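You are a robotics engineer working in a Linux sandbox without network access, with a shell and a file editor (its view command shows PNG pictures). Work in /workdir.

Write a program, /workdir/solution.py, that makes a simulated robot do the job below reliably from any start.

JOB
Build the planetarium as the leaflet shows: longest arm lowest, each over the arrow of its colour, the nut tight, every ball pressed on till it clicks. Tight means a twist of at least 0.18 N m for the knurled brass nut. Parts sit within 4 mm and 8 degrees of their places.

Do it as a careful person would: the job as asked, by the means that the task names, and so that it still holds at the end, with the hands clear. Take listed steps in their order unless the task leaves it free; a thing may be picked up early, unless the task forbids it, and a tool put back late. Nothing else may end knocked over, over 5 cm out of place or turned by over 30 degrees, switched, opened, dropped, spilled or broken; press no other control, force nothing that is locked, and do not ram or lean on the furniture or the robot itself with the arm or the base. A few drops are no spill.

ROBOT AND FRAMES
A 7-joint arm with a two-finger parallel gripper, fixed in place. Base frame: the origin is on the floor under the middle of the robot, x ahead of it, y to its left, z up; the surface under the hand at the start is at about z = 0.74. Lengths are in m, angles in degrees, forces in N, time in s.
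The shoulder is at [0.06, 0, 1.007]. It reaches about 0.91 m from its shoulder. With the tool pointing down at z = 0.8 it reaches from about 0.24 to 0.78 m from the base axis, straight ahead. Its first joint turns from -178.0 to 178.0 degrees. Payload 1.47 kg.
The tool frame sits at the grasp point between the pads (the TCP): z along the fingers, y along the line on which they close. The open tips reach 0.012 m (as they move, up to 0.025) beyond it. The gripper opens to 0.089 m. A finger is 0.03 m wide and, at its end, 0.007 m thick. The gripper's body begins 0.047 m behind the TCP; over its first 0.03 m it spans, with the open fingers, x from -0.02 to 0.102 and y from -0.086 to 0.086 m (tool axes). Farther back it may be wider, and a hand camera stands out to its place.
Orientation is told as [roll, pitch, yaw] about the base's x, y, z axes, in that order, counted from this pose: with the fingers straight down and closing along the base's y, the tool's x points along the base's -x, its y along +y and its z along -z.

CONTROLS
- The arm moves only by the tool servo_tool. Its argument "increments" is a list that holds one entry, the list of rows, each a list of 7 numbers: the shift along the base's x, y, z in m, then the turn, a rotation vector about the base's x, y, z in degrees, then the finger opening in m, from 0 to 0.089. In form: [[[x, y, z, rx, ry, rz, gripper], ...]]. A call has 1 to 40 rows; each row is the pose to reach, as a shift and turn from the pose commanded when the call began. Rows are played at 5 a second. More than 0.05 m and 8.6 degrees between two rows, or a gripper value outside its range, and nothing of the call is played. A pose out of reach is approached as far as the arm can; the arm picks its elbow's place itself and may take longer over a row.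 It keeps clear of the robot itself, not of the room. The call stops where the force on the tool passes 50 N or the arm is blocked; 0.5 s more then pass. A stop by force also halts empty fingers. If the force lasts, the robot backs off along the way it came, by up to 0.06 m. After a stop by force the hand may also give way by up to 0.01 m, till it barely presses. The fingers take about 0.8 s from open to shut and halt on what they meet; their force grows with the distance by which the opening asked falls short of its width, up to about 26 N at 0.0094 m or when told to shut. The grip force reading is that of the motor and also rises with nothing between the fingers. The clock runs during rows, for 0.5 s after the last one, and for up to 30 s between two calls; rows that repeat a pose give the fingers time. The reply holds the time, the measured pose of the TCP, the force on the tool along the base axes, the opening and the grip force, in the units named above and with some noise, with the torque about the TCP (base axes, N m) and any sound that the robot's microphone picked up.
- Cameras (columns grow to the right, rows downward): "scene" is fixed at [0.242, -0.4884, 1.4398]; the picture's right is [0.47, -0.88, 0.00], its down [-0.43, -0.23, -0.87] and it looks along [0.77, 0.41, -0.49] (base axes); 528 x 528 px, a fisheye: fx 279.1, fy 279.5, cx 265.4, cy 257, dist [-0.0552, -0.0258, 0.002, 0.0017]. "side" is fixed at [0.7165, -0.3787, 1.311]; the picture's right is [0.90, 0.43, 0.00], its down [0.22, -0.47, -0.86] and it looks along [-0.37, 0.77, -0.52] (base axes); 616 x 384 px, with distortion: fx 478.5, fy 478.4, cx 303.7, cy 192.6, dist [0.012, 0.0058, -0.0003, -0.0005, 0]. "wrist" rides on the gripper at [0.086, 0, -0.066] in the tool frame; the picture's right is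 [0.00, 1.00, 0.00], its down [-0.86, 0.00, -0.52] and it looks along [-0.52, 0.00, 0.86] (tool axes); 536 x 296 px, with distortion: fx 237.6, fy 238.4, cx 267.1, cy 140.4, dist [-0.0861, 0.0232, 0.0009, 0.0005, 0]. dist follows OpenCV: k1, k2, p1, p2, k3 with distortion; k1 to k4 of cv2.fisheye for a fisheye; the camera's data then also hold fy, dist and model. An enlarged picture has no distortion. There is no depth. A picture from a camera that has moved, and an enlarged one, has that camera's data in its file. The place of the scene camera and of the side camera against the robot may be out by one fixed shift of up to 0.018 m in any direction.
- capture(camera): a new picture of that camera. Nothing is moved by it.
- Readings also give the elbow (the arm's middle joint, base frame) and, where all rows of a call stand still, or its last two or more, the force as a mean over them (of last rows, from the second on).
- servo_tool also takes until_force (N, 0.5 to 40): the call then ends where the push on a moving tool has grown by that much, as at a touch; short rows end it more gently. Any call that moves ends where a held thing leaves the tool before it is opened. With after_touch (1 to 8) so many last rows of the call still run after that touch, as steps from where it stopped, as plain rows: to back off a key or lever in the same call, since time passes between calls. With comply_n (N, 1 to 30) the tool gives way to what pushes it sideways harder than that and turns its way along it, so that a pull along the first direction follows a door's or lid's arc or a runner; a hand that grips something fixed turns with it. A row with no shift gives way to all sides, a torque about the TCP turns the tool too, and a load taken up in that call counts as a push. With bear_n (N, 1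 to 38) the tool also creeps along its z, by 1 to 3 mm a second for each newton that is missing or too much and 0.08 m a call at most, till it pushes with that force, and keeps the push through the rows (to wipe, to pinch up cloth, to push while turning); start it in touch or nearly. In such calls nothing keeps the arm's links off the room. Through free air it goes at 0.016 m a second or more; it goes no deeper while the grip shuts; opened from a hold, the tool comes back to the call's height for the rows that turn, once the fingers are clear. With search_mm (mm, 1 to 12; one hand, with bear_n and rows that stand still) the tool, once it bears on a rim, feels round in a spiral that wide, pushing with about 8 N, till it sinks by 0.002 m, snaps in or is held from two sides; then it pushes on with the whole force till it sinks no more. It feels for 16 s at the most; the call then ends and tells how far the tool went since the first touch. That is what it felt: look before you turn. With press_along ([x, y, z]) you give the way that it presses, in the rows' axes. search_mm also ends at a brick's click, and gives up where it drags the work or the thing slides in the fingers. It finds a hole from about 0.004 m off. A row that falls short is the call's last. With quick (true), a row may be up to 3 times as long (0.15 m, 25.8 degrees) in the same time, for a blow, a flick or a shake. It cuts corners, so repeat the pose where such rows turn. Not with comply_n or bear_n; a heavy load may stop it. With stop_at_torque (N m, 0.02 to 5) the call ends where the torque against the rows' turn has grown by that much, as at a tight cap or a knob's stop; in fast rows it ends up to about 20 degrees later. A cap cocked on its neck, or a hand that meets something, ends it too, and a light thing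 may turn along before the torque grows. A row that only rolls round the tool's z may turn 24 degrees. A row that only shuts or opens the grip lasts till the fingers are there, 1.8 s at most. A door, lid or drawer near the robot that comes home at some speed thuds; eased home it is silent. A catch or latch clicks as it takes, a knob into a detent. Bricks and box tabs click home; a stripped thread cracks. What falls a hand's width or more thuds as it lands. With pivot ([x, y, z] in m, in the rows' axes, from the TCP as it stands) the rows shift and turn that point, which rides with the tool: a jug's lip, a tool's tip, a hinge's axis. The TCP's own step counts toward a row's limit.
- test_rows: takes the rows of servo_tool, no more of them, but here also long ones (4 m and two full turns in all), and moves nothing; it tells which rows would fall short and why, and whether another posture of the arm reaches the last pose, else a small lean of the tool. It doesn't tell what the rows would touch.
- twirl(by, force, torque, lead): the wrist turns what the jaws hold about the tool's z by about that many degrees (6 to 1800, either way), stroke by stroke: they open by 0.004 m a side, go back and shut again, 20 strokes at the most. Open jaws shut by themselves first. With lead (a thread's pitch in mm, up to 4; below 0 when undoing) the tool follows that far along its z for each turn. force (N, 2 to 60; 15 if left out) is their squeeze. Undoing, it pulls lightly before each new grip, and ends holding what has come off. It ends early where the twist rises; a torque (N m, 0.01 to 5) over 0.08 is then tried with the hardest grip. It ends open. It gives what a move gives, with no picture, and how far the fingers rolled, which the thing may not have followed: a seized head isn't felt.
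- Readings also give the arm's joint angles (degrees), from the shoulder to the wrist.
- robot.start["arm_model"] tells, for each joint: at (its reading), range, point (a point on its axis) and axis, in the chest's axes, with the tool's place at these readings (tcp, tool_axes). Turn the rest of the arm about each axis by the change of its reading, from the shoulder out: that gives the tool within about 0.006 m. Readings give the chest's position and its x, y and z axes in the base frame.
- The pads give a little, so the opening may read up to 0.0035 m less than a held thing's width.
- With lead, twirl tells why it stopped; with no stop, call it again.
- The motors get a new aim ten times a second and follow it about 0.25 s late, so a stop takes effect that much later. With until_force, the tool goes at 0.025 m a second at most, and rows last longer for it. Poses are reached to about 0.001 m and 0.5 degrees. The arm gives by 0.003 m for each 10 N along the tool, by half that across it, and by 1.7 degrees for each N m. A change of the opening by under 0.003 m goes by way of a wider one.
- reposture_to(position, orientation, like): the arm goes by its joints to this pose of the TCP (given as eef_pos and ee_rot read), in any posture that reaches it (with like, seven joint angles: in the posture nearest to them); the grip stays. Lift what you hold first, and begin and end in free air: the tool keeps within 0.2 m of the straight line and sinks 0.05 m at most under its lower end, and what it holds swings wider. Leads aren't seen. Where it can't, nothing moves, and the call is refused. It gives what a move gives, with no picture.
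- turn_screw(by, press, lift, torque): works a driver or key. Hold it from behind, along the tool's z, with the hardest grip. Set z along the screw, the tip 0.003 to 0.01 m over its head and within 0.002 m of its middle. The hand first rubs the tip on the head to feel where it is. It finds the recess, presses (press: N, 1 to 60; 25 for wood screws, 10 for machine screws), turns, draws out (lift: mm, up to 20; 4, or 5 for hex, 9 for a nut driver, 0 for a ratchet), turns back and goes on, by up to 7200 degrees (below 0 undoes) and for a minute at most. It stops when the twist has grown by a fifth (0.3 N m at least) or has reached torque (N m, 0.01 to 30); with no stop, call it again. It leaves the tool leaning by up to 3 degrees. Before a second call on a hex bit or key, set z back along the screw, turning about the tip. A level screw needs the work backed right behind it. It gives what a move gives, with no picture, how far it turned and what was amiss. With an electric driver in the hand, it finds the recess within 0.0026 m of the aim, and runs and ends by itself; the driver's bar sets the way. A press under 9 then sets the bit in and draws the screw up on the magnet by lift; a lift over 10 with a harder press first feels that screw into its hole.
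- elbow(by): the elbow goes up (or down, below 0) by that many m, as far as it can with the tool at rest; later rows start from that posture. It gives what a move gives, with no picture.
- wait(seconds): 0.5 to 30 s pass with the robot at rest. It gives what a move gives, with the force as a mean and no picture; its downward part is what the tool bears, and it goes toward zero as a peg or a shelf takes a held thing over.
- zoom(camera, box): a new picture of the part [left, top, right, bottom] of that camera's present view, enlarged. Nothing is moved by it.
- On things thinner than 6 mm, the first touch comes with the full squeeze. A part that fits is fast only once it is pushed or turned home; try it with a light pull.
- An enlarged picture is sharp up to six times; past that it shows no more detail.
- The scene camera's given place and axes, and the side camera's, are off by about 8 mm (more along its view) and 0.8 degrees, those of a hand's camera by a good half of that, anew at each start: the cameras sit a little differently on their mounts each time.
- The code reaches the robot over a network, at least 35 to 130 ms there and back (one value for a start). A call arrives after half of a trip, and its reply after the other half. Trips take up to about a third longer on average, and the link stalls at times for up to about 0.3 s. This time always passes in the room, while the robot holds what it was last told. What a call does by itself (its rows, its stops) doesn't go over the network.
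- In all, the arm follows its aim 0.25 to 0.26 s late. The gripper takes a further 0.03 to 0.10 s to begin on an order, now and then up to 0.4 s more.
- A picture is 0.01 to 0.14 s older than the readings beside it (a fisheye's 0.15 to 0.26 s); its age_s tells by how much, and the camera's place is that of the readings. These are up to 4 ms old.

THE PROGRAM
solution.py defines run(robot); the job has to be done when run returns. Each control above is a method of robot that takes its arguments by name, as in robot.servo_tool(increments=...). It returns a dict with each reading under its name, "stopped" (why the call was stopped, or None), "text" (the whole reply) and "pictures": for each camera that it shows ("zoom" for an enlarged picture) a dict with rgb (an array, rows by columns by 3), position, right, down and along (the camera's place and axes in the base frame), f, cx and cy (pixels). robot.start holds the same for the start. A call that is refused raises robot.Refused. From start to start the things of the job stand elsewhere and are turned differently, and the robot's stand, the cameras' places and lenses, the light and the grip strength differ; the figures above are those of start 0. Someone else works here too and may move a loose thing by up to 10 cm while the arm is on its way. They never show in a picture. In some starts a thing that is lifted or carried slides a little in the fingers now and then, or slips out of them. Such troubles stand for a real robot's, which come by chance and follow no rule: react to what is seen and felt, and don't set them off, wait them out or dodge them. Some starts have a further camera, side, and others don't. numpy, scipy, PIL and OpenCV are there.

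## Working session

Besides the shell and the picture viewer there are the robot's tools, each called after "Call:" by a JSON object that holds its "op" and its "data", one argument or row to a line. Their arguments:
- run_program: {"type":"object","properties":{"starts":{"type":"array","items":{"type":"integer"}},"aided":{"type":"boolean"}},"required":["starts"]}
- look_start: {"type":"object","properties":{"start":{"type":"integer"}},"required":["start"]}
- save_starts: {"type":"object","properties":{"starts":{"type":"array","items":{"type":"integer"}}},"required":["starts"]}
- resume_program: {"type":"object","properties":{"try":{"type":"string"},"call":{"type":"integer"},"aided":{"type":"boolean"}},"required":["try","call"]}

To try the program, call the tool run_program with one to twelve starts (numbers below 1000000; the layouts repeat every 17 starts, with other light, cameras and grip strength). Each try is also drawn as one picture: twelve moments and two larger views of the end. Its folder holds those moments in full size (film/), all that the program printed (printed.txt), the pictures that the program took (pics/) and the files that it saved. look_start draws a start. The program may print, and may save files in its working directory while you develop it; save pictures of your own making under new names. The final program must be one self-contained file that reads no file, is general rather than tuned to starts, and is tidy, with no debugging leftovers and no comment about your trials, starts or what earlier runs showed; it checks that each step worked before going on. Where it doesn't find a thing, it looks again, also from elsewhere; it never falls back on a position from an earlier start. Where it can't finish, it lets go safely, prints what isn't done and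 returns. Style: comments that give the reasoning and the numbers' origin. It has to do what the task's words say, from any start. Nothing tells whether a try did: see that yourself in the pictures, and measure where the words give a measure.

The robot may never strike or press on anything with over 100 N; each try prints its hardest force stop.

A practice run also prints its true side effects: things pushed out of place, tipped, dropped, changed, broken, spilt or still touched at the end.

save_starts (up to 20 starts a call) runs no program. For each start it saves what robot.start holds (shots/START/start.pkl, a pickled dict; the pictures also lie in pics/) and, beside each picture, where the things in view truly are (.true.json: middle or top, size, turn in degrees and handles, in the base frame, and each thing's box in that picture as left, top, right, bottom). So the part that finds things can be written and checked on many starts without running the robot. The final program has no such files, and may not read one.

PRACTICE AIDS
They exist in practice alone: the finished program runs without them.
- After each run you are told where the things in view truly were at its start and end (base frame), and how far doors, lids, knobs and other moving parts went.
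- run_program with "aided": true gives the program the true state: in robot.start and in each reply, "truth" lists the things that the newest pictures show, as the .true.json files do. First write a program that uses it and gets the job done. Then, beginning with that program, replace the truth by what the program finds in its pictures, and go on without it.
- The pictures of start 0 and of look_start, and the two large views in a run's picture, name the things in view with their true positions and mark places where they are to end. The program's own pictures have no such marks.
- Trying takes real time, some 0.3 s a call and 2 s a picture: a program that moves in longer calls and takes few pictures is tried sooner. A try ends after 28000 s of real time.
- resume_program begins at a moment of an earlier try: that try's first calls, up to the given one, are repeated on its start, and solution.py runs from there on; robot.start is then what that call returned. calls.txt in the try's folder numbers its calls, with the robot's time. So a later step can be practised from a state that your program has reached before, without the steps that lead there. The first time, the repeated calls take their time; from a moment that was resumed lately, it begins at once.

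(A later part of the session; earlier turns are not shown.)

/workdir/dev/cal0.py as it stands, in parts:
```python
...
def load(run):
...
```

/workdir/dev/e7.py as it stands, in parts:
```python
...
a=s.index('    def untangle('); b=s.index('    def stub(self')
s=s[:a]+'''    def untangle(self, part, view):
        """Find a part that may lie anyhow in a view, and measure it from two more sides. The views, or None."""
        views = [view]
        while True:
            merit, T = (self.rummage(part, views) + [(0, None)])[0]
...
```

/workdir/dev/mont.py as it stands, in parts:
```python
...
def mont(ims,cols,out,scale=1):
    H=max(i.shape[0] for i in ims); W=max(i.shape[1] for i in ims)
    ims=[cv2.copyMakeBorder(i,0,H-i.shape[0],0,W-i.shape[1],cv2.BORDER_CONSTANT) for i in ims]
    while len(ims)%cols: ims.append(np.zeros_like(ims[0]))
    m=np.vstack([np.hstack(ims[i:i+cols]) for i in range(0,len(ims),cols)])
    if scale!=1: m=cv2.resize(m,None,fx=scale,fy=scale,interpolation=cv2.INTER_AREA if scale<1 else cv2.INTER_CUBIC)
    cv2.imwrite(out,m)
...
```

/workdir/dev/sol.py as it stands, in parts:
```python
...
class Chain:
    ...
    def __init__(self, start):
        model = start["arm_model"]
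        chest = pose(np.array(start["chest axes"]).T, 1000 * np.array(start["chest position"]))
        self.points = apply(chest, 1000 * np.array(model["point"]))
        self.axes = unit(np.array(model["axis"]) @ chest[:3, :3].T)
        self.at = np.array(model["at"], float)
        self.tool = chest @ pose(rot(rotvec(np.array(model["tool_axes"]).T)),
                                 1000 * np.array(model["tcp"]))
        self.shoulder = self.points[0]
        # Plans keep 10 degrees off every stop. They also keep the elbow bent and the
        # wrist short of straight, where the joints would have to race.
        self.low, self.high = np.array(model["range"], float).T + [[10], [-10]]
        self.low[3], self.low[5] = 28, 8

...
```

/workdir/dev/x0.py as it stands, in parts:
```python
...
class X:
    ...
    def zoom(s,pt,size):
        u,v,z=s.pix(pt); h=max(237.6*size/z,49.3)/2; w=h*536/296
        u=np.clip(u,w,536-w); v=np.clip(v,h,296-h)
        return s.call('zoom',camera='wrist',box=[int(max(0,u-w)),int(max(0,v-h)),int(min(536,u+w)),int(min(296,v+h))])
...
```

Call:
{"op": "run_program", "data": {
  "starts": [174,175,176,177,178,179,180,181,182,183,184,185]
}}

```text
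start 174: the program ran to its end; ended at 1244 s after 792 calls; force stops 0; side effects: none; picture: runs/037_start174/film.png
truly, at the start (base frame, m): star chart base middle [0.352, 0.454, 0.809], turned -158.0 degrees; blue planet arm middle [0.1, 0.541, 0.799], turned 135.0 degrees; teal planet arm middle [0.057, 0.487, 0.793], turned 135.0 degrees; yellow planet arm middle [0.207, 0.626, 0.787], turned 135.0 degrees; flat planet ring middle [0.576, 0.144, 0.758], turned -45.0 degrees; orange planet arm middle [0.244, 0.73, 0.775], turned -53.0 degrees; red planet arm middle [-0.055, 0.765, 0.769], turned 168.0 degrees; green planet arm middle [0.099, 0.715, 0.771], turned -45.0 degrees; white planet arm middle [0.159, 0.309, 0.757], turned -44.0 degrees; brown planet arm middle [-0.015, 0.622, 0.757], turned -45.0 degrees; blue planet middle [0.621, 0.368, 0.751], turned 125.0 degrees; teal planet middle [0.568, 0.054, 0.754], turned -25.0 degrees; yellow planet middle [0.196, 0.364, 0.757], turned 137.0 degrees; orange planet middle [0.214, 0.225, 0.76], turned 83.0 degrees; red planet middle [0.621, 0.271, 0.75], turned 175.0 degrees; green planet middle [0.418, 0.214, 0.758], turned 125.0 degrees
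truly, at the end (base frame, m): star chart base middle [0.352, 0.455, 0.809], turned -158.0 degrees; blue planet arm middle [0.325, 0.392, 0.827], turned -113.0 degrees; teal planet arm middle [0.408, 0.478, 0.833], turned 22.0 degrees; yellow planet arm middle [0.302, 0.475, 0.839], turned 157.0 degrees; flat planet ring middle [0.245, 0.498, 0.894], turned -15.0 degrees; orange planet arm middle [0.369, 0.412, 0.845], turned -68.0 degrees; red planet arm middle [0.367, 0.49, 0.851], turned 67.0 degrees; green planet arm middle [0.327, 0.434, 0.859], turned -158.0 degrees; white planet arm middle [0.373, 0.446, 0.863], turned -23.0 degrees; brown planet arm middle [0.346, 0.47, 0.869], turned 112.0 degrees; blue planet middle [0.296, 0.32, 0.889], turned 177.0 degrees; teal planet middle [0.473, 0.505, 0.889], turned 155.0 degrees; yellow planet middle [0.245, 0.499, 0.892], turned 122.0 degrees; orange planet middle [0.39, 0.361, 0.895], turned 73.0 degrees; red planet middle [0.385, 0.534, 0.884], turned -95.0 degrees; green planet middle [0.286, 0.428, 0.886], turned 93.0 degrees
red arm: it stuck on the post
The planetarium is built.

start 175: the program ran to its end; ended at 1250 s after 792 calls; force stops 0; side effects: none; picture: runs/037_start175/film.png
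truly, at the start (base frame, m): star chart base middle [0.438, 0.305, 0.809], turned -47.0 degrees; blue planet arm middle [0.206, 0.435, 0.799], turned 135.0 degrees; teal planet arm middle [0.238, 0.295, 0.787], turned -138.0 degrees; yellow planet arm middle [0.313, 0.52, 0.787], turned 135.0 degrees; flat planet ring middle [0.682, 0.038, 0.758], turned -45.0 degrees; orange planet arm middle [0.303, 0.203, 0.775], turned -78.0 degrees; red planet arm middle [0.229, 0.524, 0.775], turned -49.0 degrees; green planet arm middle [0.429, 0.531, 0.765], turned 149.0 degrees; white planet arm middle [0.258, 0.659, 0.757], turned 134.0 degrees; brown planet arm middle [-0.047, 0.528, 0.751], turned 157.0 degrees; blue planet middle [0.676, -0.075, 0.754], turned -117.0 degrees; teal planet middle [0.566, 0.213, 0.754], turned 9.0 degrees; yellow planet middle [0.668, -0.103, 0.757], turned -162.0 degrees; orange planet middle [0.469, 0.132, 0.76], turned 139.0 degrees; red planet middle [0.77, 0.194, 0.75], turned -113.0 degrees; green planet middle [0.613, 0.274, 0.752], turned 93.0 degrees
truly, at the end (base frame, m): star chart base middle [0.438, 0.305, 0.809], turned -47.0 degrees; blue planet arm middle [0.506, 0.303, 0.827], turned -2.0 degrees; teal planet arm middle [0.396, 0.35, 0.833], turned 133.0 degrees; yellow planet arm middle [0.436, 0.252, 0.839], turned -92.0 degrees; flat planet ring middle [0.435, 0.19, 0.894], turned -104.0 degrees; orange planet arm middle [0.471, 0.337, 0.845], turned 43.0 degrees; red planet arm middle [0.399, 0.307, 0.851], turned 178.0 degrees; green planet arm middle [0.466, 0.29, 0.859], turned -47.0 degrees; white planet arm middle [0.439, 0.329, 0.863], turned 87.0 degrees; brown planet arm middle [0.426, 0.294, 0.869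], turned -137.0 degrees; blue planet middle [0.583, 0.301, 0.889], turned 64.0 degrees; teal planet middle [0.349, 0.401, 0.889], turned 99.0 degrees; yellow planet middle [0.434, 0.19, 0.892], turned -140.0 degrees; orange planet middle [0.511, 0.375, 0.895], turned -131.0 degrees; red planet middle [0.352, 0.308, 0.884], turned 5.0 degrees; green planet middle [0.486, 0.254, 0.886], turned 139.0 degrees
yellow planet: it is no longer there
yellow planet: it is no longer there
The planetarium is built.

start 176: the program ran to its end; ended at 1083 s after 690 calls; force stops 0; side effects: none; picture: runs/037_start176/film.png
truly, at the start (base frame, m): star chart base middle [0.421, 0.302, 0.809], turned 46.0 degrees; blue planet arm middle [0.277, 0.527, 0.799], turned 153.0 degrees; teal planet arm middle [0.234, 0.452, 0.793], turned 135.0 degrees; yellow planet arm middle [0.531, 0.534, 0.781], turned -73.0 degrees; flat planet ring middle [0.752, 0.109, 0.758], turned -45.0 degrees; orange planet arm middle [0.273, 0.663, 0.781], turned 113.0 degrees; red planet arm middle [0.415, 0.689, 0.769], turned -50.0 degrees; green planet arm middle [0.071, 0.647, 0.765], turned 57.0 degrees; white planet arm middle [0.119, 0.533, 0.763], turned -45.0 degrees; brown planet arm middle [0.181, 0.752, 0.751], turned 111.0 degrees; blue planet middle [0.663, 0.073, 0.76], turned -16.0 degrees; teal planet middle [0.593, 0.07, 0.76], turned -12.0 degrees; yellow planet middle [0.569, -0.007, 0.757], turned 64.0 degrees; orange planet middle [0.81, 0.25, 0.76], turned 113.0 degrees; red planet middle [0.651, 0.293, 0.75], turned 29.0 degrees; green planet middle [0.471, 0.075, 0.752], turned -94.0 degrees
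truly, at the end (base frame, m): star chart base middle [0.421, 0.301, 0.809], turned 46.0 degrees; blue planet arm middle [0.42, 0.37, 0.827], turned 91.0 degrees; teal planet arm middle [0.379, 0.257, 0.833], turned -133.0 degrees; yellow planet arm middle [0.474, 0.303, 0.839], turned 2.0 degrees; flat planet ring middle [0.537, 0.304, 0.894], turned 15.0 degrees; orange planet arm middle [0.388, 0.333, 0.845], turned 136.0 degrees; red planet arm middle [0.422, 0.263, 0.851], turned -89.0 degrees; green planet arm middle [0.435, 0.33, 0.859], turned 46.0 degrees; white planet arm middle [0.397, 0.301, 0.863], turned -179.0 degrees; brown planet arm middle [0.432, 0.29, 0.869], turned -44.0 degrees; blue planet middle [0.419, 0.447, 0.889], turned 47.0 degrees; teal planet middle [0.331, 0.206, 0.889], turned 78.0 degrees; yellow planet middle [0.537, 0.304, 0.892], turned 79.0 degrees; orange planet middle [0.348, 0.371, 0.895], turned -37.0 degrees; red planet middle [0.422, 0.215, 0.884], turned 74.0 degrees; green planet middle [0.47, 0.352, 0.886], turned -3.0 degrees
The planetarium is built.

start 177: the program ran to its end; ended at 1149 s after 715 calls; force stops 0; side effects: none; picture: runs/037_start177/film.png
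truly, at the start (base frame, m): star chart base middle [0.481, 0.334, 0.809], turned -44.0 degrees; blue planet arm middle [0.297, 0.26, 0.793], turned -48.0 degrees; teal planet arm middle [0.348, 0.387, 0.787], turned 41.0 degrees; yellow planet arm middle [0.229, 0.426, 0.787], turned 153.0 degrees; flat planet ring middle [0.717, 0.073, 0.758], turned -45.0 degrees; orange planet arm middle [0.354, 0.129, 0.775], turned -48.0 degrees; red planet arm middle [0.073, 0.654, 0.769], turned 66.0 degrees; green planet arm middle [0.331, 0.703, 0.765], turned 102.0 degrees; white planet arm middle [0.242, 0.629, 0.763], turned 101.0 degrees; brown planet arm middle [0.209, 0.787, 0.751], turned 58.0 degrees; blue planet middle [0.595, 0.249, 0.754], turned -4.0 degrees; teal planet middle [0.858, 0.133, 0.754], turned 4.0 degrees; yellow planet middle [0.53, 0.109, 0.763], turned -19.0 degrees; orange planet middle [0.675, 0.334, 0.76], turned -111.0 degrees; red planet middle [0.814, 0.066, 0.75], turned 137.0 degrees; green planet middle [0.706, 0.293, 0.752], turned 35.0 degrees
truly, at the end (base frame, m): star chart base middle [0.48, 0.334, 0.809], turned -45.0 degrees; blue planet arm middle [0.549, 0.335, 0.827], turned 1.0 degrees; teal planet arm middle [0.437, 0.376, 0.833], turned 136.0 degrees; yellow planet arm middle [0.481, 0.28, 0.839], turned -89.0 degrees; flat planet ring middle [0.481, 0.218, 0.894], turned 30.0 degrees; orange planet arm middle [0.513, 0.367, 0.845], turned 45.0 degrees; red planet arm middle [0.442, 0.334, 0.851], turned -180.0 degrees; green planet arm middle [0.509, 0.319, 0.859], turned -45.0 degrees; white planet arm middle [0.48, 0.357, 0.863], turned 90.0 degrees; brown planet arm middle [0.469, 0.322, 0.869], turned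 -135.0 degrees; blue planet middle [0.626, 0.336, 0.889], turned -32.0 degrees; teal planet middle [0.387, 0.425, 0.889], turned -161.0 degrees; yellow planet middle [0.482, 0.218, 0.892], turned -64.0 degrees; orange planet middle [0.551, 0.406, 0.895], turned 84.0 degrees; red planet middle [0.395, 0.333, 0.884], turned 152.0 degrees; green planet middle [0.531, 0.284, 0.886], turned 124.0 degrees
The planetarium is built.

start 178: the program ran to its end; ended at 1431 s after 866 calls; force stops 0; side effects: none; picture: runs/037_start178/film.png
truly, at the start (base frame, m): star chart base middle [0.364, 0.475, 0.809], turned -48.0 degrees; blue planet arm middle [0.155, 0.563, 0.799], turned 136.0 degrees; teal planet arm middle [0.23, 0.352, 0.787], turned 167.0 degrees; yellow planet arm middle [0.362, 0.653, 0.781], turned -44.0 degrees; flat planet ring middle [0.611, 0.179, 0.758], turned -45.0 degrees; orange planet arm middle [0.218, 0.597, 0.781], turned 136.0 degrees; red planet arm middle [0.231, 0.757, 0.769], turned -45.0 degrees; green planet arm middle [0.149, 0.737, 0.771], turned -44.0 degrees; white planet arm middle [0.029, 0.588, 0.763], turned 142.0 degrees; brown planet arm middle [0.032, 0.751, 0.751], turned 57.0 degrees; blue planet middle [0.513, 0.365, 0.754], turned -25.0 degrees; teal planet middle [0.527, 0.333, 0.759], turned 131.0 degrees; yellow planet middle [0.61, 0.416, 0.757], turned -6.0 degrees; orange planet middle [0.588, 0.03, 0.76], turned 63.0 degrees; red planet middle [0.548, 0.083, 0.755], turned 169.0 degrees; green planet middle [0.651, 0.281, 0.758], turned -62.0 degrees
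truly, at the end (base frame, m): star chart base middle [0.364, 0.474, 0.809], turned -48.0 degrees; blue planet arm middle [0.432, 0.471, 0.827], turned -3.0 degrees; teal planet arm middle [0.323, 0.52, 0.833], turned 132.0 degrees; yellow planet arm middle [0.362, 0.421, 0.839], turned -93.0 degrees; flat planet ring middle [0.358, 0.358, 0.894], turned -180.0 degrees; orange planet arm middle [0.399, 0.505, 0.845], turned 42.0 degrees; red planet arm middle [0.326, 0.477, 0.851], turned 177.0 degrees; green planet arm middle [0.392, 0.458, 0.859], turned -48.0 degrees; white planet arm middle [0.365, 0.498, 0.863], turned 86.0 degrees; brown planet arm middle [0.352, 0.464, 0.869], turned -139.0 degrees; blue planet middle [0.51, 0.467, 0.889], turned 155.0 degrees; teal planet middle [0.276, 0.572, 0.889], turned -77.0 degrees; yellow planet middle [0.359, 0.359, 0.892], turned 86.0 degrees; orange planet middle [0.44, 0.541, 0.895], turned 33.0 degrees; red planet middle [0.278, 0.48, 0.884], turned -165.0 degrees; green planet middle [0.411, 0.422, 0.886], turned 92.0 degrees
white planet: the hand did not get there
The planetarium is built.

start 179: the program ran to its end; ended at 1316 s after 841 calls; force stops 0; side effects: none; picture: runs/037_start179/film.png
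truly, at the start (base frame, m): star chart base middle [0.58, 0.057, 0.809], turned 2.0 degrees; blue planet arm middle [0.403, 0.262, 0.799], turned 90.0 degrees; teal planet arm middle [0.645, 0.323, 0.787], turned 72.0 degrees; yellow planet arm middle [0.539, 0.247, 0.787], turned 90.0 degrees; flat planet ring middle [0.459, -0.355, 0.758], turned -90.0 degrees; orange planet arm middle [0.416, -0.003, 0.775], turned -103.0 degrees; red planet arm middle [0.331, 0.329, 0.775], turned 76.0 degrees; green planet arm middle [0.421, 0.531, 0.765], turned -126.0 degrees; white planet arm middle [0.307, 0.522, 0.757], turned -114.0 degrees; brown planet arm middle [0.339, 0.222, 0.757], turned -41.0 degrees; blue planet middle [0.601, -0.096, 0.754], turned -26.0 degrees; teal planet middle [0.363, -0.484, 0.752], turned 25.0 degrees; yellow planet middle [0.355, -0.146, 0.757], turned -148.0 degrees; orange planet middle [0.375, -0.315, 0.766], turned 156.0 degrees; red planet middle [0.255, -0.156, 0.75], turned 10.0 degrees; green planet middle [0.428, -0.138, 0.752], turned 178.0 degrees
truly, at the end (base frame, m): star chart base middle [0.58, 0.057, 0.809], turned 2.0 degrees; blue planet arm middle [0.626, 0.107, 0.827], turned 47.0 degrees; teal planet arm middle [0.519, 0.055, 0.833], turned -178.0 degrees; yellow planet arm middle [0.619, 0.02, 0.839], turned -43.0 degrees; flat planet ring middle [0.664, -0.022, 0.894], turned 70.0 degrees; orange planet arm middle [0.578, 0.103, 0.845], turned 92.0 degrees; red planet arm middle [0.554, 0.029, 0.851], turned -133.0 degrees; green planet arm middle [0.61, 0.068, 0.859], turned 2.0 degrees; white planet arm middle [0.563, 0.073, 0.863], turned 136.0 degrees; brown planet arm middle [0.58, 0.041, 0.869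], turned -88.0 degrees; blue planet middle [0.679, 0.164, 0.889], turned 125.0 degrees; teal planet middle [0.449, 0.053, 0.889], turned -68.0 degrees; yellow planet middle [0.665, -0.022, 0.892], turned 92.0 degrees; orange planet middle [0.576, 0.158, 0.895], turned -84.0 degrees; red planet middle [0.521, -0.006, 0.884], turned 69.0 degrees; green planet middle [0.651, 0.059, 0.886], turned -91.0 degrees
red arm: the hand did not get there
The planetarium is built.

start 180: the program ran to its end; ended at 1232 s after 780 calls; force stops 0; side effects: none; picture: runs/037_start180/film.png
truly, at the start (base frame, m): star chart base middle [0.407, 0.406, 0.809], turned -45.0 degrees; blue planet arm middle [0.021, 0.478, 0.793], turned -53.0 degrees; teal planet arm middle [0.258, 0.33, 0.787], turned -42.0 degrees; yellow planet arm middle [0.406, 0.615, 0.781], turned -47.0 degrees; flat planet ring middle [0.646, 0.144, 0.758], turned -45.0 degrees; orange planet arm middle [0.289, 0.483, 0.775], turned 37.0 degrees; red planet arm middle [0.126, 0.682, 0.775], turned -93.0 degrees; green planet arm middle [0.314, 0.774, 0.765], turned -179.0 degrees; white planet arm middle [0.189, 0.527, 0.763], turned -77.0 degrees; brown planet arm middle [0.075, 0.532, 0.757], turned 180.0 degrees; blue planet middle [0.692, 0.079, 0.754], turned -8.0 degrees; teal planet middle [0.402, 0.216, 0.754], turned -100.0 degrees; yellow planet middle [0.599, 0.262, 0.761], turned 30.0 degrees; orange planet middle [0.501, 0.217, 0.766], turned 71.0 degrees; red planet middle [0.363, 0.283, 0.75], turned -125.0 degrees; green planet middle [0.755, 0.145, 0.752], turned -65.0 degrees
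truly, at the end (base frame, m): star chart base middle [0.406, 0.407, 0.809], turned -45.0 degrees; blue planet arm middle [0.475, 0.407, 0.827], turned 0.0 degrees; teal planet arm middle [0.363, 0.449, 0.833], turned 135.0 degrees; yellow planet arm middle [0.407, 0.353, 0.839], turned -90.0 degrees; flat planet ring middle [0.407, 0.292, 0.894], turned 76.0 degrees; orange planet arm middle [0.439, 0.439, 0.845], turned 45.0 degrees; red planet arm middle [0.368, 0.407, 0.851], turned 180.0 degrees; green planet arm middle [0.435, 0.392, 0.859], turned -45.0 degrees; white planet arm middle [0.406, 0.43, 0.863], turned 90.0 degrees; brown planet arm middle [0.395, 0.395, 0.869], turned -135.0 degrees; blue planet middle [0.552, 0.408, 0.889], turned 6.0 degrees; teal planet middle [0.313, 0.499, 0.889], turned -85.0 degrees; yellow planet middle [0.407, 0.291, 0.892], turned -51.0 degrees; orange planet middle [0.477, 0.478, 0.895], turned 117.0 degrees; red planet middle [0.32, 0.407, 0.884], turned 100.0 degrees; green planet middle [0.457, 0.357, 0.886], turned -155.0 degrees
The planetarium is built.

start 181: the program ran to its end; ended at 1271 s after 833 calls; force stops 0; side effects: none; picture: runs/037_start181/film.png
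truly, at the start (base frame, m): star chart base middle [0.534, -0.095, 0.809], turned -120.0 degrees; blue planet arm middle [0.447, 0.168, 0.799], turned -56.0 degrees; teal planet arm middle [0.634, 0.153, 0.787], turned 100.0 degrees; yellow planet arm middle [0.55, 0.137, 0.787], turned 90.0 degrees; flat planet ring middle [0.457, -0.468, 0.758], turned -90.0 degrees; orange planet arm middle [0.278, -0.037, 0.775], turned 100.0 degrees; red planet arm middle [0.247, 0.218, 0.769], turned -96.0 degrees; green planet arm middle [0.592, 0.323, 0.765], turned 123.0 degrees; white planet arm middle [0.419, 0.299, 0.763], turned 10.0 degrees; brown planet arm middle [0.511, 0.418, 0.751], turned 33.0 degrees; blue planet middle [0.535, -0.541, 0.754], turned -177.0 degrees; teal planet middle [0.333, -0.48, 0.76], turned -160.0 degrees; yellow planet middle [0.266, -0.201, 0.757], turned 1.0 degrees; orange planet middle [0.315, -0.554, 0.76], turned 175.0 degrees; red planet middle [0.604, -0.404, 0.75], turned -32.0 degrees; green planet middle [0.247, -0.499, 0.752], turned 174.0 degrees
truly, at the end (base frame, m): star chart base middle [0.534, -0.095, 0.809], turned -120.0 degrees; blue planet arm middle [0.553, -0.161, 0.827], turned -74.0 degrees; teal planet arm middle [0.563, -0.042, 0.833], turned 61.0 degrees; yellow planet arm middle [0.482, -0.11, 0.839], turned -164.0 degrees; flat planet ring middle [0.422, -0.127, 0.894], turned -105.0 degrees; orange planet arm middle [0.574, -0.117, 0.845], turned -29.0 degrees; red planet arm middle [0.523, -0.058, 0.851], turned 106.0 degrees; green planet arm middle [0.527, -0.127, 0.859], turned -119.0 degrees; white planet arm middle [0.556, -0.089, 0.863], turned 15.0 degrees; brown planet arm middle [0.52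, -0.087, 0.869], turned 151.0 degrees; blue planet middle [0.574, -0.235, 0.889], turned 48.0 degrees; teal planet middle [0.597, 0.019, 0.889], turned -144.0 degrees; yellow planet middle [0.422, -0.127, 0.892], turned 30.0 degrees; orange planet middle [0.622, -0.143, 0.895], turned -111.0 degrees; red planet middle [0.511, -0.012, 0.884], turned -152.0 degrees; green planet middle [0.499, -0.157, 0.886], turned 174.0 degrees
sun: the fingers met something on the way down
The planetarium is built.

start 182: the program ran to its end; ended at 1116 s after 713 calls; force stops 0; side effects: none; picture: runs/037_start182/film.png
truly, at the start (base frame, m): star chart base middle [0.581, 0.065, 0.809], turned -3.0 degrees; blue planet arm middle [0.487, 0.291, 0.799], turned 139.0 degrees; teal planet arm middle [0.385, 0.304, 0.793], turned 90.0 degrees; yellow planet arm middle [0.409, 0.004, 0.781], turned -91.0 degrees; flat planet ring middle [0.509, -0.305, 0.758], turned -90.0 degrees; orange planet arm middle [0.304, 0.115, 0.775], turned -105.0 degrees; red planet arm middle [0.367, 0.574, 0.769], turned -8.0 degrees; green planet arm middle [0.499, 0.42, 0.771], turned 154.0 degrees; white planet arm middle [0.326, 0.506, 0.757], turned 176.0 degrees; brown planet arm middle [0.59, 0.286, 0.757], turned 86.0 degrees; blue planet middle [0.391, -0.312, 0.757], turned 116.0 degrees; teal planet middle [0.58, -0.268, 0.76], turned -70.0 degrees; yellow planet middle [0.31, -0.117, 0.757], turned -121.0 degrees; orange planet middle [0.687, -0.207, 0.76], turned -116.0 degrees; red planet middle [0.434, -0.37, 0.75], turned 61.0 degrees; green planet middle [0.301, -0.235, 0.752], turned 113.0 degrees
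truly, at the end (base frame, m): star chart base middle [0.581, 0.065, 0.809], turned -3.0 degrees; blue planet arm middle [0.631, 0.111, 0.827], turned 42.0 degrees; teal planet arm middle [0.52, 0.068, 0.833], turned 177.0 degrees; yellow planet arm middle [0.617, 0.025, 0.839], turned -48.0 degrees; flat planet ring middle [0.659, -0.021, 0.894], turned -105.0 degrees; orange planet arm middle [0.583, 0.111, 0.845], turned 87.0 degrees; red planet arm middle [0.552, 0.039, 0.851], turned -138.0 degrees; green planet arm middle [0.612, 0.073, 0.859], turned -3.0 degrees; white planet arm middle [0.565, 0.082, 0.863], turned 132.0 degrees; brown planet arm middle [0.58, 0.049, 0.869], turned -93.0 degrees; blue planet middle [0.689, 0.163, 0.889], turned -90.0 degrees; teal planet middle [0.45, 0.071, 0.889], turned 98.0 degrees; yellow planet middle [0.659, -0.021, 0.892], turned -136.0 degrees; orange planet middle [0.586, 0.166, 0.895], turned -21.0 degrees; red planet middle [0.517, 0.007, 0.884], turned -145.0 degrees; green planet middle [0.651, 0.061, 0.886], turned -53.0 degrees
white planet: it is no longer there
The planetarium is built.

start 183: the program ran to its end; ended at 1305 s after 803 calls; force stops 0; side effects: none; picture: runs/037_start183/film.png
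truly, at the start (base frame, m): star chart base middle [0.643, 0.136, 0.809], turned 88.0 degrees; blue planet arm middle [0.503, 0.412, 0.799], turned 90.0 degrees; teal planet arm middle [0.435, 0.404, 0.793], turned 90.0 degrees; yellow planet arm middle [0.633, 0.274, 0.781], turned -3.0 degrees; flat planet ring middle [0.559, -0.205, 0.758], turned -90.0 degrees; orange planet arm middle [0.59, 0.438, 0.781], turned -121.0 degrees; red planet arm middle [0.533, 0.543, 0.775], turned 164.0 degrees; green planet arm middle [0.754, 0.495, 0.765], turned -167.0 degrees; white planet arm middle [0.473, 0.631, 0.757], turned 30.0 degrees; brown planet arm middle [0.599, 0.674, 0.751], turned -25.0 degrees; blue planet middle [0.574, 0.011, 0.754], turned 4.0 degrees; teal planet middle [0.409, 0.078, 0.754], turned 160.0 degrees; yellow planet middle [0.471, 0.058, 0.757], turned 65.0 degrees; orange planet middle [0.353, -0.247, 0.76], turned -40.0 degrees; red planet middle [0.392, -0.082, 0.756], turned -173.0 degrees; green planet middle [0.47, 0.234, 0.752], turned -59.0 degrees
truly, at the end (base frame, m): star chart base middle [0.643, 0.136, 0.809], turned 88.0 degrees; blue planet arm middle [0.596, 0.185, 0.827], turned 134.0 degrees; teal planet arm middle [0.642, 0.075, 0.833], turned -91.0 degrees; yellow planet arm middle [0.682, 0.173, 0.839], turned 43.0 degrees; flat planet ring middle [0.727, 0.216, 0.894], turned -180.0 degrees; orange planet arm middle [0.597, 0.137, 0.845], turned 178.0 degrees; red planet arm middle [0.669, 0.108, 0.851], turned -47.0 degrees; green planet arm middle [0.634, 0.167, 0.859], turned 88.0 degrees; white planet arm middle [0.626, 0.12, 0.863], turned -137.0 degrees; brown planet arm middle [0.659, 0.135, 0.869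], turned -2.0 degrees; blue planet middle [0.542, 0.241, 0.889], turned 48.0 degrees; teal planet middle [0.64, 0.005, 0.889], turned 51.0 degrees; yellow planet middle [0.727, 0.216, 0.892], turned -175.0 degrees; orange planet middle [0.542, 0.139, 0.895], turned 5.0 degrees; red planet middle [0.702, 0.074, 0.884], turned 109.0 degrees; green planet middle [0.645, 0.207, 0.886], turned -45.0 degrees
The planetarium is built.

start 184: the program ran to its end; ended at 1264 s after 782 calls; force stops 0; side effects: none; picture: runs/037_start184/film.png
truly, at the start (base frame, m): star chart base middle [0.333, 0.329, 0.809], turned 122.0 degrees; blue planet arm middle [0.022, 0.397, 0.793], turned 137.0 degrees; teal planet arm middle [0.044, 0.474, 0.793], turned 151.0 degrees; yellow planet arm middle [0.507, 0.411, 0.781], turned -64.0 degrees; flat planet ring middle [0.646, 0.073, 0.758], turned -45.0 degrees; orange planet arm middle [0.381, 0.58, 0.775], turned 103.0 degrees; red planet arm middle [0.096, 0.547, 0.775], turned 126.0 degrees; green planet arm middle [0.169, 0.644, 0.771], turned -45.0 degrees; white planet arm middle [0.018, 0.689, 0.757], turned 90.0 degrees; brown planet arm middle [0.208, 0.441, 0.757], turned -134.0 degrees; blue planet middle [0.363, 0.109, 0.751], turned 46.0 degrees; teal planet middle [0.442, 0.247, 0.754], turned -39.0 degrees; yellow planet middle [0.693, 0.154, 0.763], turned -34.0 degrees; orange planet middle [0.701, 0.015, 0.76], turned -94.0 degrees; red planet middle [0.668, -0.041, 0.75], turned -140.0 degrees; green planet middle [0.31, 0.142, 0.752], turned 172.0 degrees
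truly, at the end (base frame, m): star chart base middle [0.333, 0.329, 0.809], turned 123.0 degrees; blue planet arm middle [0.266, 0.343, 0.827], turned 169.0 degrees; teal planet arm middle [0.367, 0.279, 0.833], turned -56.0 degrees; yellow planet arm middle [0.344, 0.381, 0.839], turned 79.0 degrees; flat planet ring middle [0.356, 0.443, 0.894], turned -165.0 degrees; orange planet arm middle [0.295, 0.304, 0.845], turned -147.0 degrees; red planet arm middle [0.371, 0.321, 0.851], turned -12.0 degrees; green planet arm middle [0.308, 0.35, 0.859], turned 123.0 degrees; white planet arm middle [0.328, 0.306, 0.863], turned -102.0 degrees; brown planet arm middle [0.346, 0.338, 0.869], turned 33.0 degrees; blue planet middle [0.19, 0.358, 0.889], turned -35.0 degrees; teal planet middle [0.406, 0.22, 0.889], turned 22.0 degrees; yellow planet middle [0.356, 0.443, 0.892], turned 128.0 degrees; orange planet middle [0.249, 0.274, 0.895], turned 27.0 degrees; red planet middle [0.417, 0.312, 0.884], turned -78.0 degrees; green planet middle [0.294, 0.389, 0.886], turned -24.0 degrees
blue arm: it stuck on the post
teal arm: it did not come up
The planetarium is built.

start 185: the program ran to its end; ended at 1321 s after 831 calls; force stops 0; side effects: none; picture: runs/037_start185/film.png
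truly, at the start (base frame, m): star chart base middle [0.526, 0.038, 0.809], turned -89.0 degrees; blue planet arm middle [0.361, 0.066, 0.793], turned -117.0 degrees; teal planet arm middle [0.413, 0.289, 0.793], turned 137.0 degrees; yellow planet arm middle [0.675, 0.246, 0.781], turned 97.0 degrees; flat planet ring middle [0.509, -0.305, 0.758], turned -90.0 degrees; orange planet arm middle [0.544, 0.175, 0.775], turned -170.0 degrees; red planet arm middle [0.695, 0.459, 0.769], turned -34.0 degrees; green planet arm middle [0.547, 0.431, 0.771], turned 177.0 degrees; white planet arm middle [0.36, 0.428, 0.763], turned -59.0 degrees; brown planet arm middle [0.405, 0.589, 0.751], turned 56.0 degrees; blue planet middle [0.465, -0.044, 0.751], turned -5.0 degrees; teal planet middle [0.319, -0.375, 0.754], turned -133.0 degrees; yellow planet middle [0.657, -0.036, 0.757], turned 89.0 degrees; orange planet middle [0.561, -0.098, 0.76], turned 98.0 degrees; red planet middle [0.348, -0.157, 0.754], turned 154.0 degrees; green planet middle [0.519, -0.406, 0.75], turned 13.0 degrees
truly, at the end (base frame, m): star chart base middle [0.526, 0.038, 0.809], turned -90.0 degrees; blue planet arm middle [0.574, -0.01, 0.827], turned -45.0 degrees; teal planet arm middle [0.525, 0.099, 0.833], turned 91.0 degrees; yellow planet arm middle [0.488, 0.0, 0.839], turned -135.0 degrees; flat planet ring middle [0.444, -0.046, 0.894], turned 44.0 degrees; orange planet arm middle [0.571, 0.037, 0.845], turned 0.0 degrees; red planet arm middle [0.498, 0.065, 0.851], turned 135.0 degrees; green planet arm middle [0.536, 0.007, 0.859], turned -90.0 degrees; white planet arm middle [0.542, 0.055, 0.863], turned 46.0 degrees; brown planet arm middle [0.51, 0.038, 0.869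], turned -180.0 degrees; blue planet middle [0.629, -0.065, 0.889], turned 149.0 degrees; teal planet middle [0.524, 0.169, 0.889], turned -88.0 degrees; yellow planet middle [0.444, -0.045, 0.892], turned 44.0 degrees; orange planet middle [0.626, 0.037, 0.895], turned -173.0 degrees; red planet middle [0.464, 0.098, 0.884], turned 48.0 degrees; green planet middle [0.526, -0.033, 0.886], turned -124.0 degrees
The planetarium is built.
```

```bash
cd /workdir/dev; ls ../runs/037_start174 ../runs/037_start174/film; ls ../runs/037_start174/pics | tail -4; cat ../runs/037_start174/printed.txt; grep -c twirl ../runs/037_start1*/calls.txt; python3 -c "
import cv2,glob
from mont import mont
ims=[]
for r in sorted(glob.glob('../runs/037_start*')):
    im=cv2.imread(r+'/film.png')[623:977,640:1280].copy(); cv2.putText(im,r[-3:],(5,25),0,.9,(0,255,255),2); ims.append(im)
mont(ims,3,'/workdir/v/a.png',.9)"
```

```text
../runs/037_start174:
calls.txt
film
film.png
pics
printed.txt
solution.py

../runs/037_start174/film:
00_0s.png
01_36s.png
02_72s.png
03_118s.png
04_169s.png
05_242s.png
06_376s.png
07_580s.png
08_794s.png
09_929s.png
10_1086s.png
11_1244s.png
846_zoom.json
846_zoom.png
847_zoom.json
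847_zoom.png
red arm: it stuck on the post
The planetarium is built.
../runs/037_start174/calls.txt:3
../runs/037_start175/calls.txt:3
../runs/037_start176/calls.txt:3
../runs/037_start177/calls.txt:3
../runs/037_start178/calls.txt:3
../runs/037_start179/calls.txt:3
../runs/037_start180/calls.txt:3
../runs/037_start181/calls.txt:3
../runs/037_start182/calls.txt:3
../runs/037_start183/calls.txt:3
../runs/037_start184/calls.txt:3
../runs/037_start185/calls.txt:3
```

View /workdir/v/a.png

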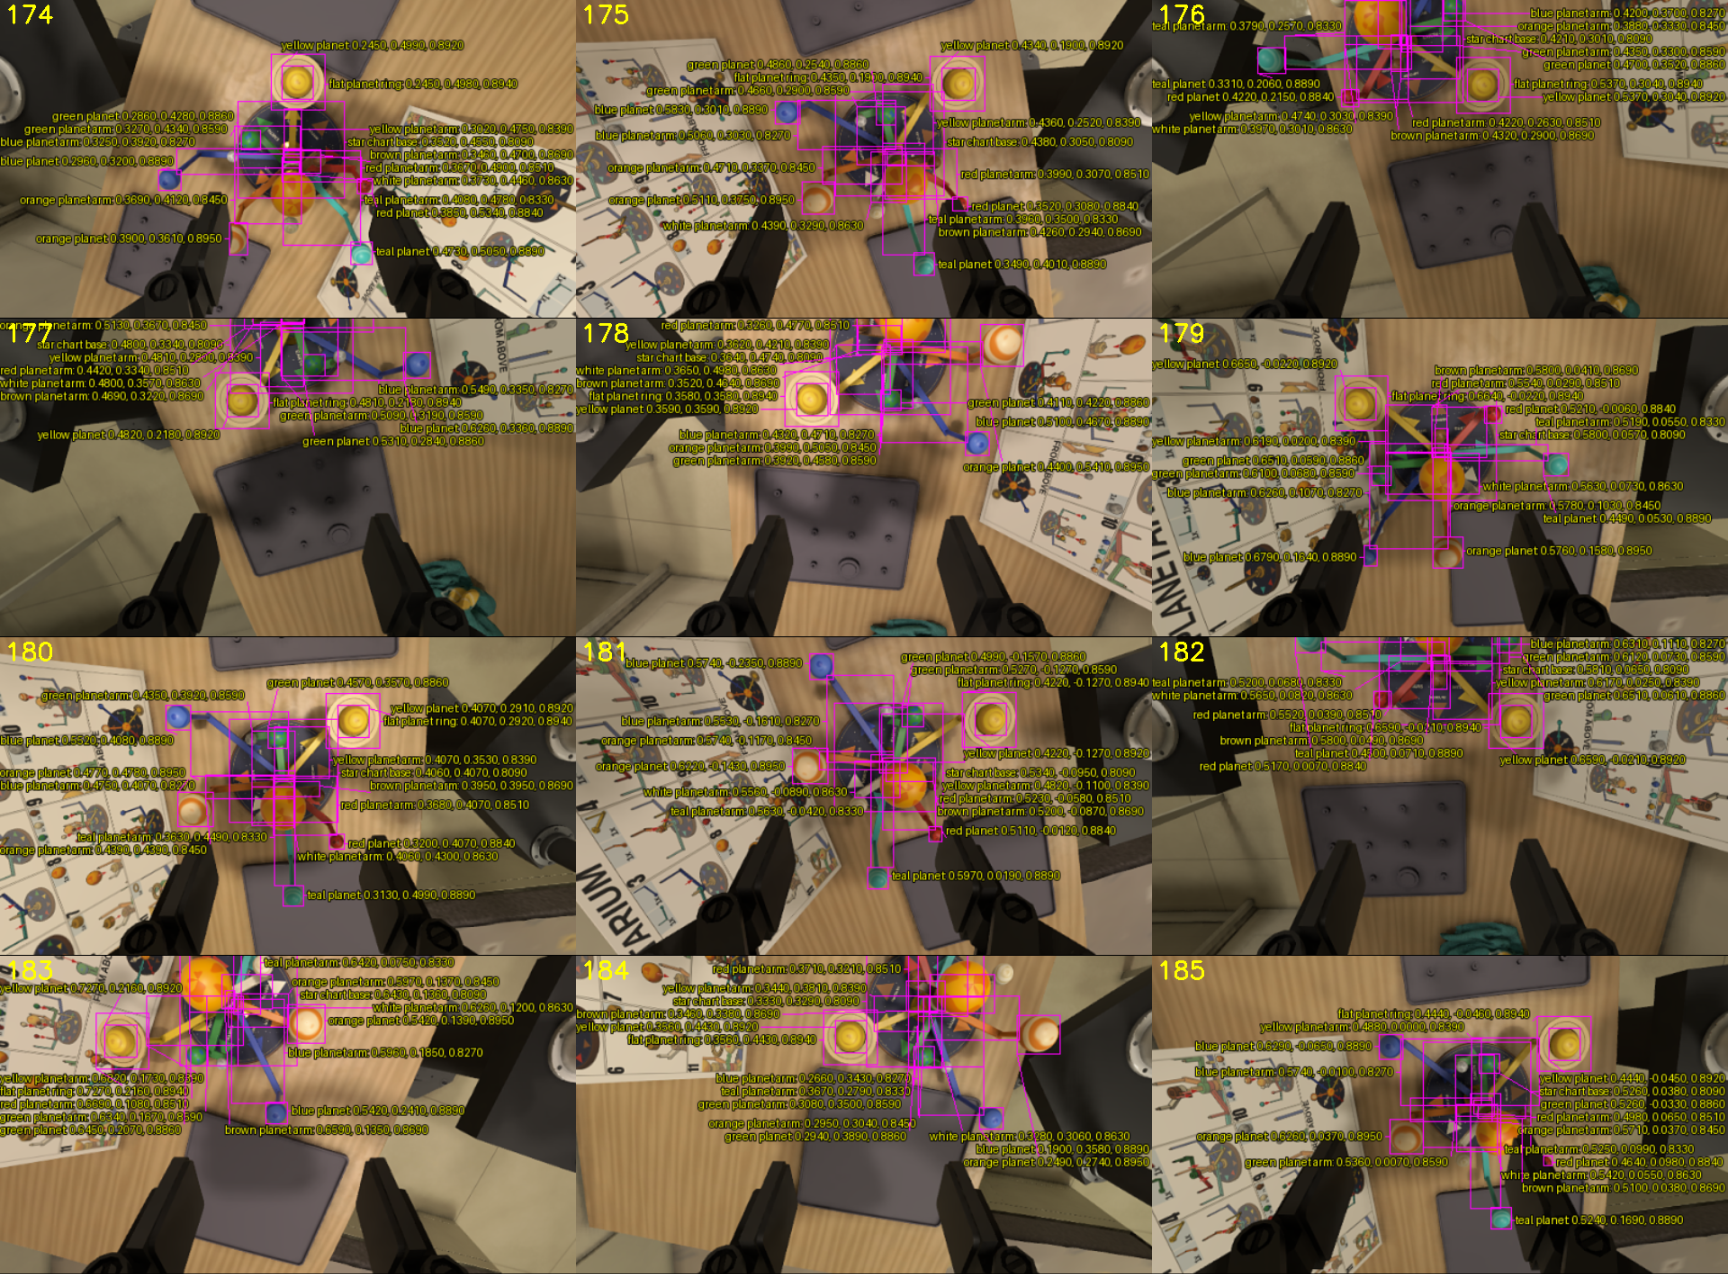

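```bash
cd /workdir/dev; cat > t35.py <<'E'
import cv2,glob,json,sys,numpy as np
from mont import mont
# base place and turn as told after each run
B={174:(352,455,-158),175:(438,305,-47),176:(421,301,46),177:(480,334,-45),178:(364,474,-48),179:(580,57,2),180:(406,407,-45),181:(534,-95,-120),182:(581,65,-3),183:(643,136,88),184:(333,329,123),185:(526,38,-90)}
ims=[]
for s,(x,y,yaw) in B.items():
    r=f'../runs/037_start{s}'; best=(-1e9,None)
    for k,f in enumerate(sorted(glob.glob(r+'/pics/*zoom.json'),key=lambda f:int(f.split('/')[-1].split('_')[0]))[-22:]):
        c=json.load(open(f)); im=cv2.imread(f[:-4]+'png')
        P=np.array([[x+75*np.cos(a),y+75*np.sin(a),z] for a in np.arange(8)*np.pi/4 for z in (870,895)]+[[x,y,930]])-1000*np.array(c['position'])
        Q=P@np.array([c['right'],c['down'],c['along']]).T; uv=Q[:,:2]/Q[:,2:]*c['f']+(c['cx'],c['cy'])
        sc=((uv>0)&(uv<im.shape[1::-1])).all(1).mean()+k/200
        if sc>best[0]: best=sc,im,f
    im=(255*(best[1]/255.)**.75).astype(np.uint8); cv2.putText(im,f"{s} {best[2].split('/')[-1][:3]}",(5,25),0,.8,(0,255,255),2); ims.append(im)
mont(ims,3,'/workdir/v/a.png',1)
E
python3 t35.py
```

```text
(no output)
```

View /workdir/v/a.png

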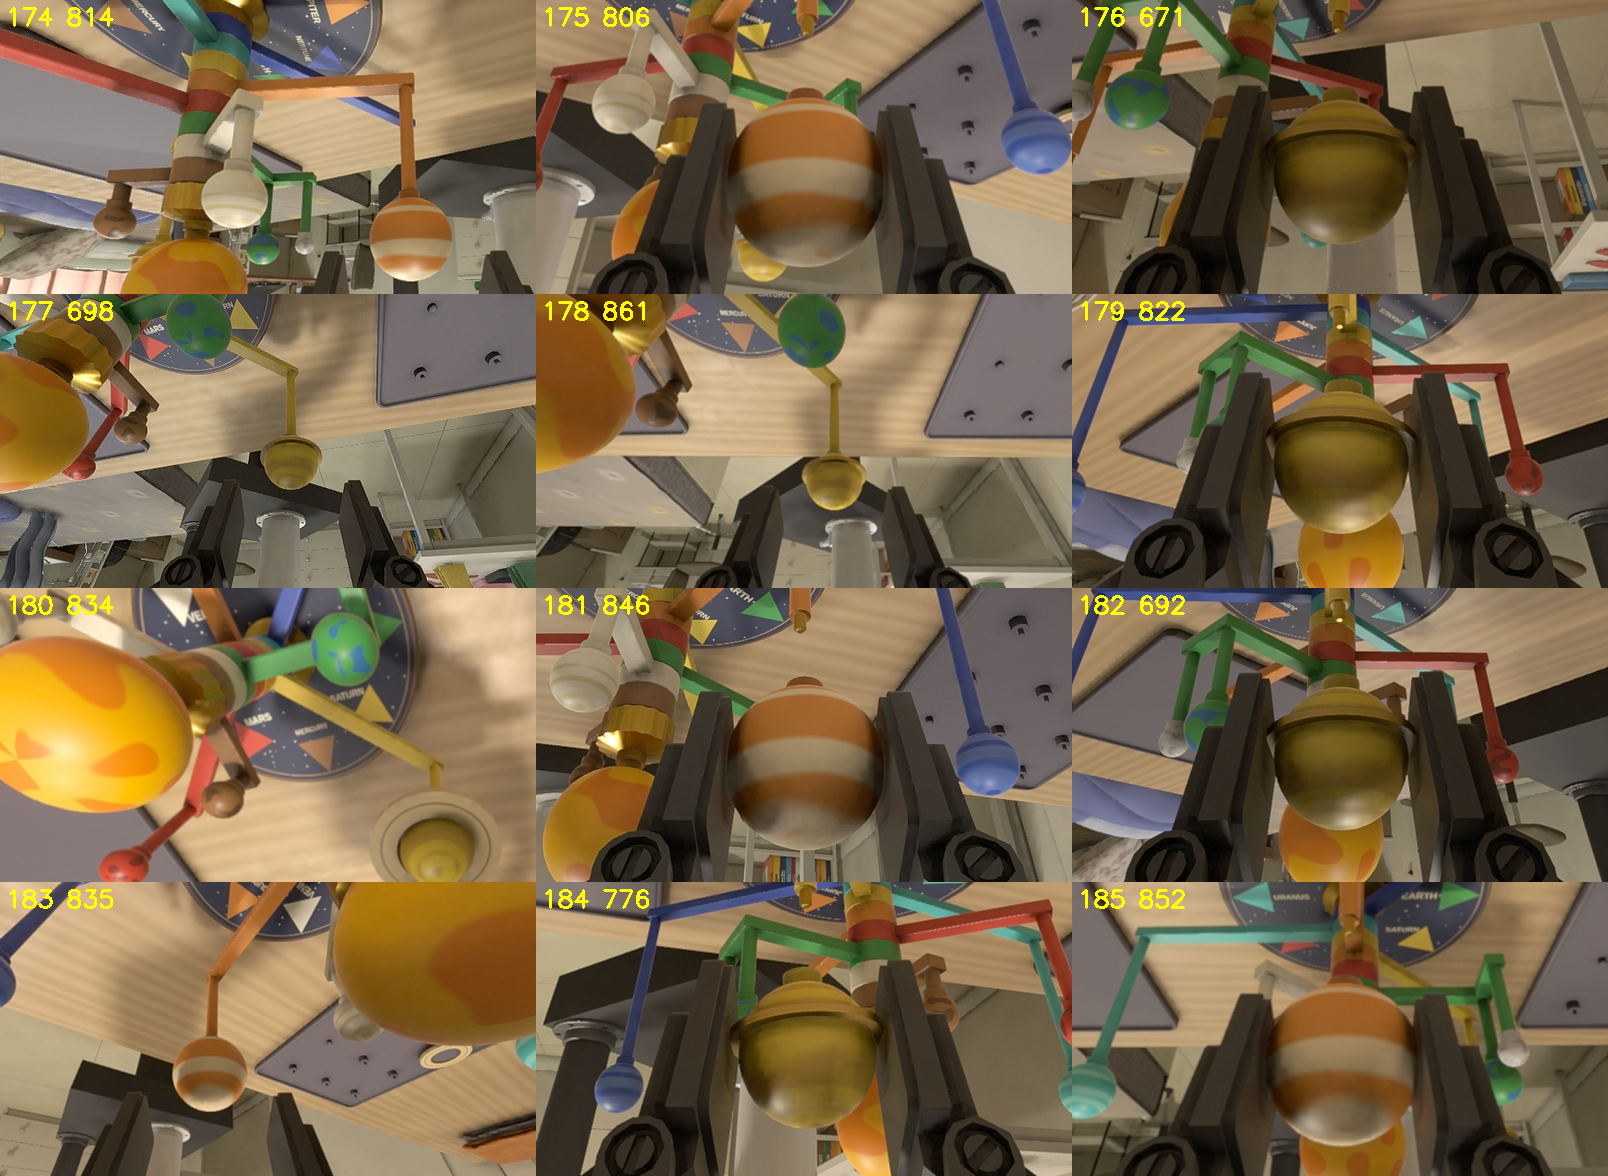

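```bash
cd /workdir && md5sum solution.py final_037.py && wc -l solution.py && python3 -m py_compile solution.py && echo ok; ls runs | tail -15; for s in 174 175 176 177 178 179 180 181 182 183 184 185; do echo "== $s"; cat runs/037_start$s/printed.txt; done
```

```text
1d93b23f50cc751b76dd43ea9e795c10  solution.py
1d93b23f50cc751b76dd43ea9e795c10  final_037.py
2773 solution.py
ok
034_start168
035_start168
036_start168
037_start174
037_start175
037_start176
037_start177
037_start178
037_start179
037_start180
037_start181
037_start182
037_start183
037_start184
037_start185
== 174
red arm: it stuck on the post
The planetarium is built.
== 175
yellow planet: it is no longer there
yellow planet: it is no longer there
The planetarium is built.
== 176
The planetarium is built.
== 177
The planetarium is built.
== 178
white planet: the hand did not get there
The planetarium is built.
== 179
red arm: the hand did not get there
The planetarium is built.
== 180
The planetarium is built.
== 181
sun: the fingers met something on the way down
The planetarium is built.
== 182
white planet: it is no longer there
The planetarium is built.
== 183
The planetarium is built.
== 184
blue arm: it stuck on the post
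teal arm: it did not come up
The planetarium is built.
== 185
The planetarium is built.
```

```bash
cd /workdir && ls runs/037_start178 && head -20 runs/037_start178/calls.txt && wc -l runs/037_start178/calls.txt && ls runs/037_start178/pics | wc -l; grep -n -i -E "open\(|pickle|truth|imwrite|\.save\(|debug|trial|start [0-9]" solution.py | head
```

```text
calls.txt
film
film.png
pics
printed.txt
solution.py
1 0.1 s zoom
2 2.1 s reposture_to
3 3.3 s servo_tool
4 3.4 s zoom
5 3.6 s test_rows
6 5.6 s servo_tool
7 5.7 s zoom
8 5.9 s test_rows
9 8.3 s servo_tool
10 8.4 s zoom
11 10.6 s reposture_to
12 12.6 s servo_tool
13 12.7 s zoom
14 14.7 s reposture_to
15 16.7 s servo_tool
16 16.8 s zoom
17 17.0 s test_rows
18 20.0 s servo_tool
19 20.1 s zoom
20 20.3 s test_rows
863 runs/037_start178/calls.txt
466
```

```bash
cd /workdir && grep -n "did not get there" -B14 -A6 solution.py | head -120; grep -v -E "s (zoom|test_rows|servo_tool|reposture_to|capture|wait|twirl)$" runs/037_start178/calls.txt | head -20; echo; grep -v -E "s (zoom|test_rows|servo_tool|reposture_to|capture|wait|twirl)$" runs/037_start179/calls.txt | head -20; ls runs/037_start178/pics | head -8; ls runs/037_start179/pics | wc -l
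```

```text
2373-        reach = norm(spheres[:, :2] - middle).max() + 50
2374-        others, spots = (near[norm(near[:, :2] - middle) < reach] for near in (self.room.spheres(), self.spots))
2375-        return ((self.room.ground(spheres[:, :3] + circle(10, n=4)[:, None]) == spot[2]).all()
2376-                and norm(spheres[:, None, :2] - spots[:, :2]).min(1).max() < 35
2377-                and (gaps_between(spheres, others) > 12).all())
2378-
2379-
2380-# ------------------------------------------------------------------ taking and setting down
2381-
2382-class Handler(Planner):
2383-    """Takes parts up, sets them down and gets over troubles with them."""
2384-
2385-    def go(self, goal, opening=None, rest=2):
2386-        if not self.room.travel(goal, opening, rest):
2387:            raise Trouble("the hand did not get there")
2388-
2389-    def lower(self, goal, force, step=5, **options):
2390-        """Down until the goal is reached or the push has grown by force. How many mm are missing."""
2391-        self.hand.line(goal, step, until_force=force, rest=2, **options)
2392-        return self.hand.pose[2, 3] - goal[2, 3]
2393-

000_scene.json
000_scene.png
000_side.json
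000_side.png
000_wrist.json
000_wrist.png
001_zoom.json
001_zoom.png
468
```

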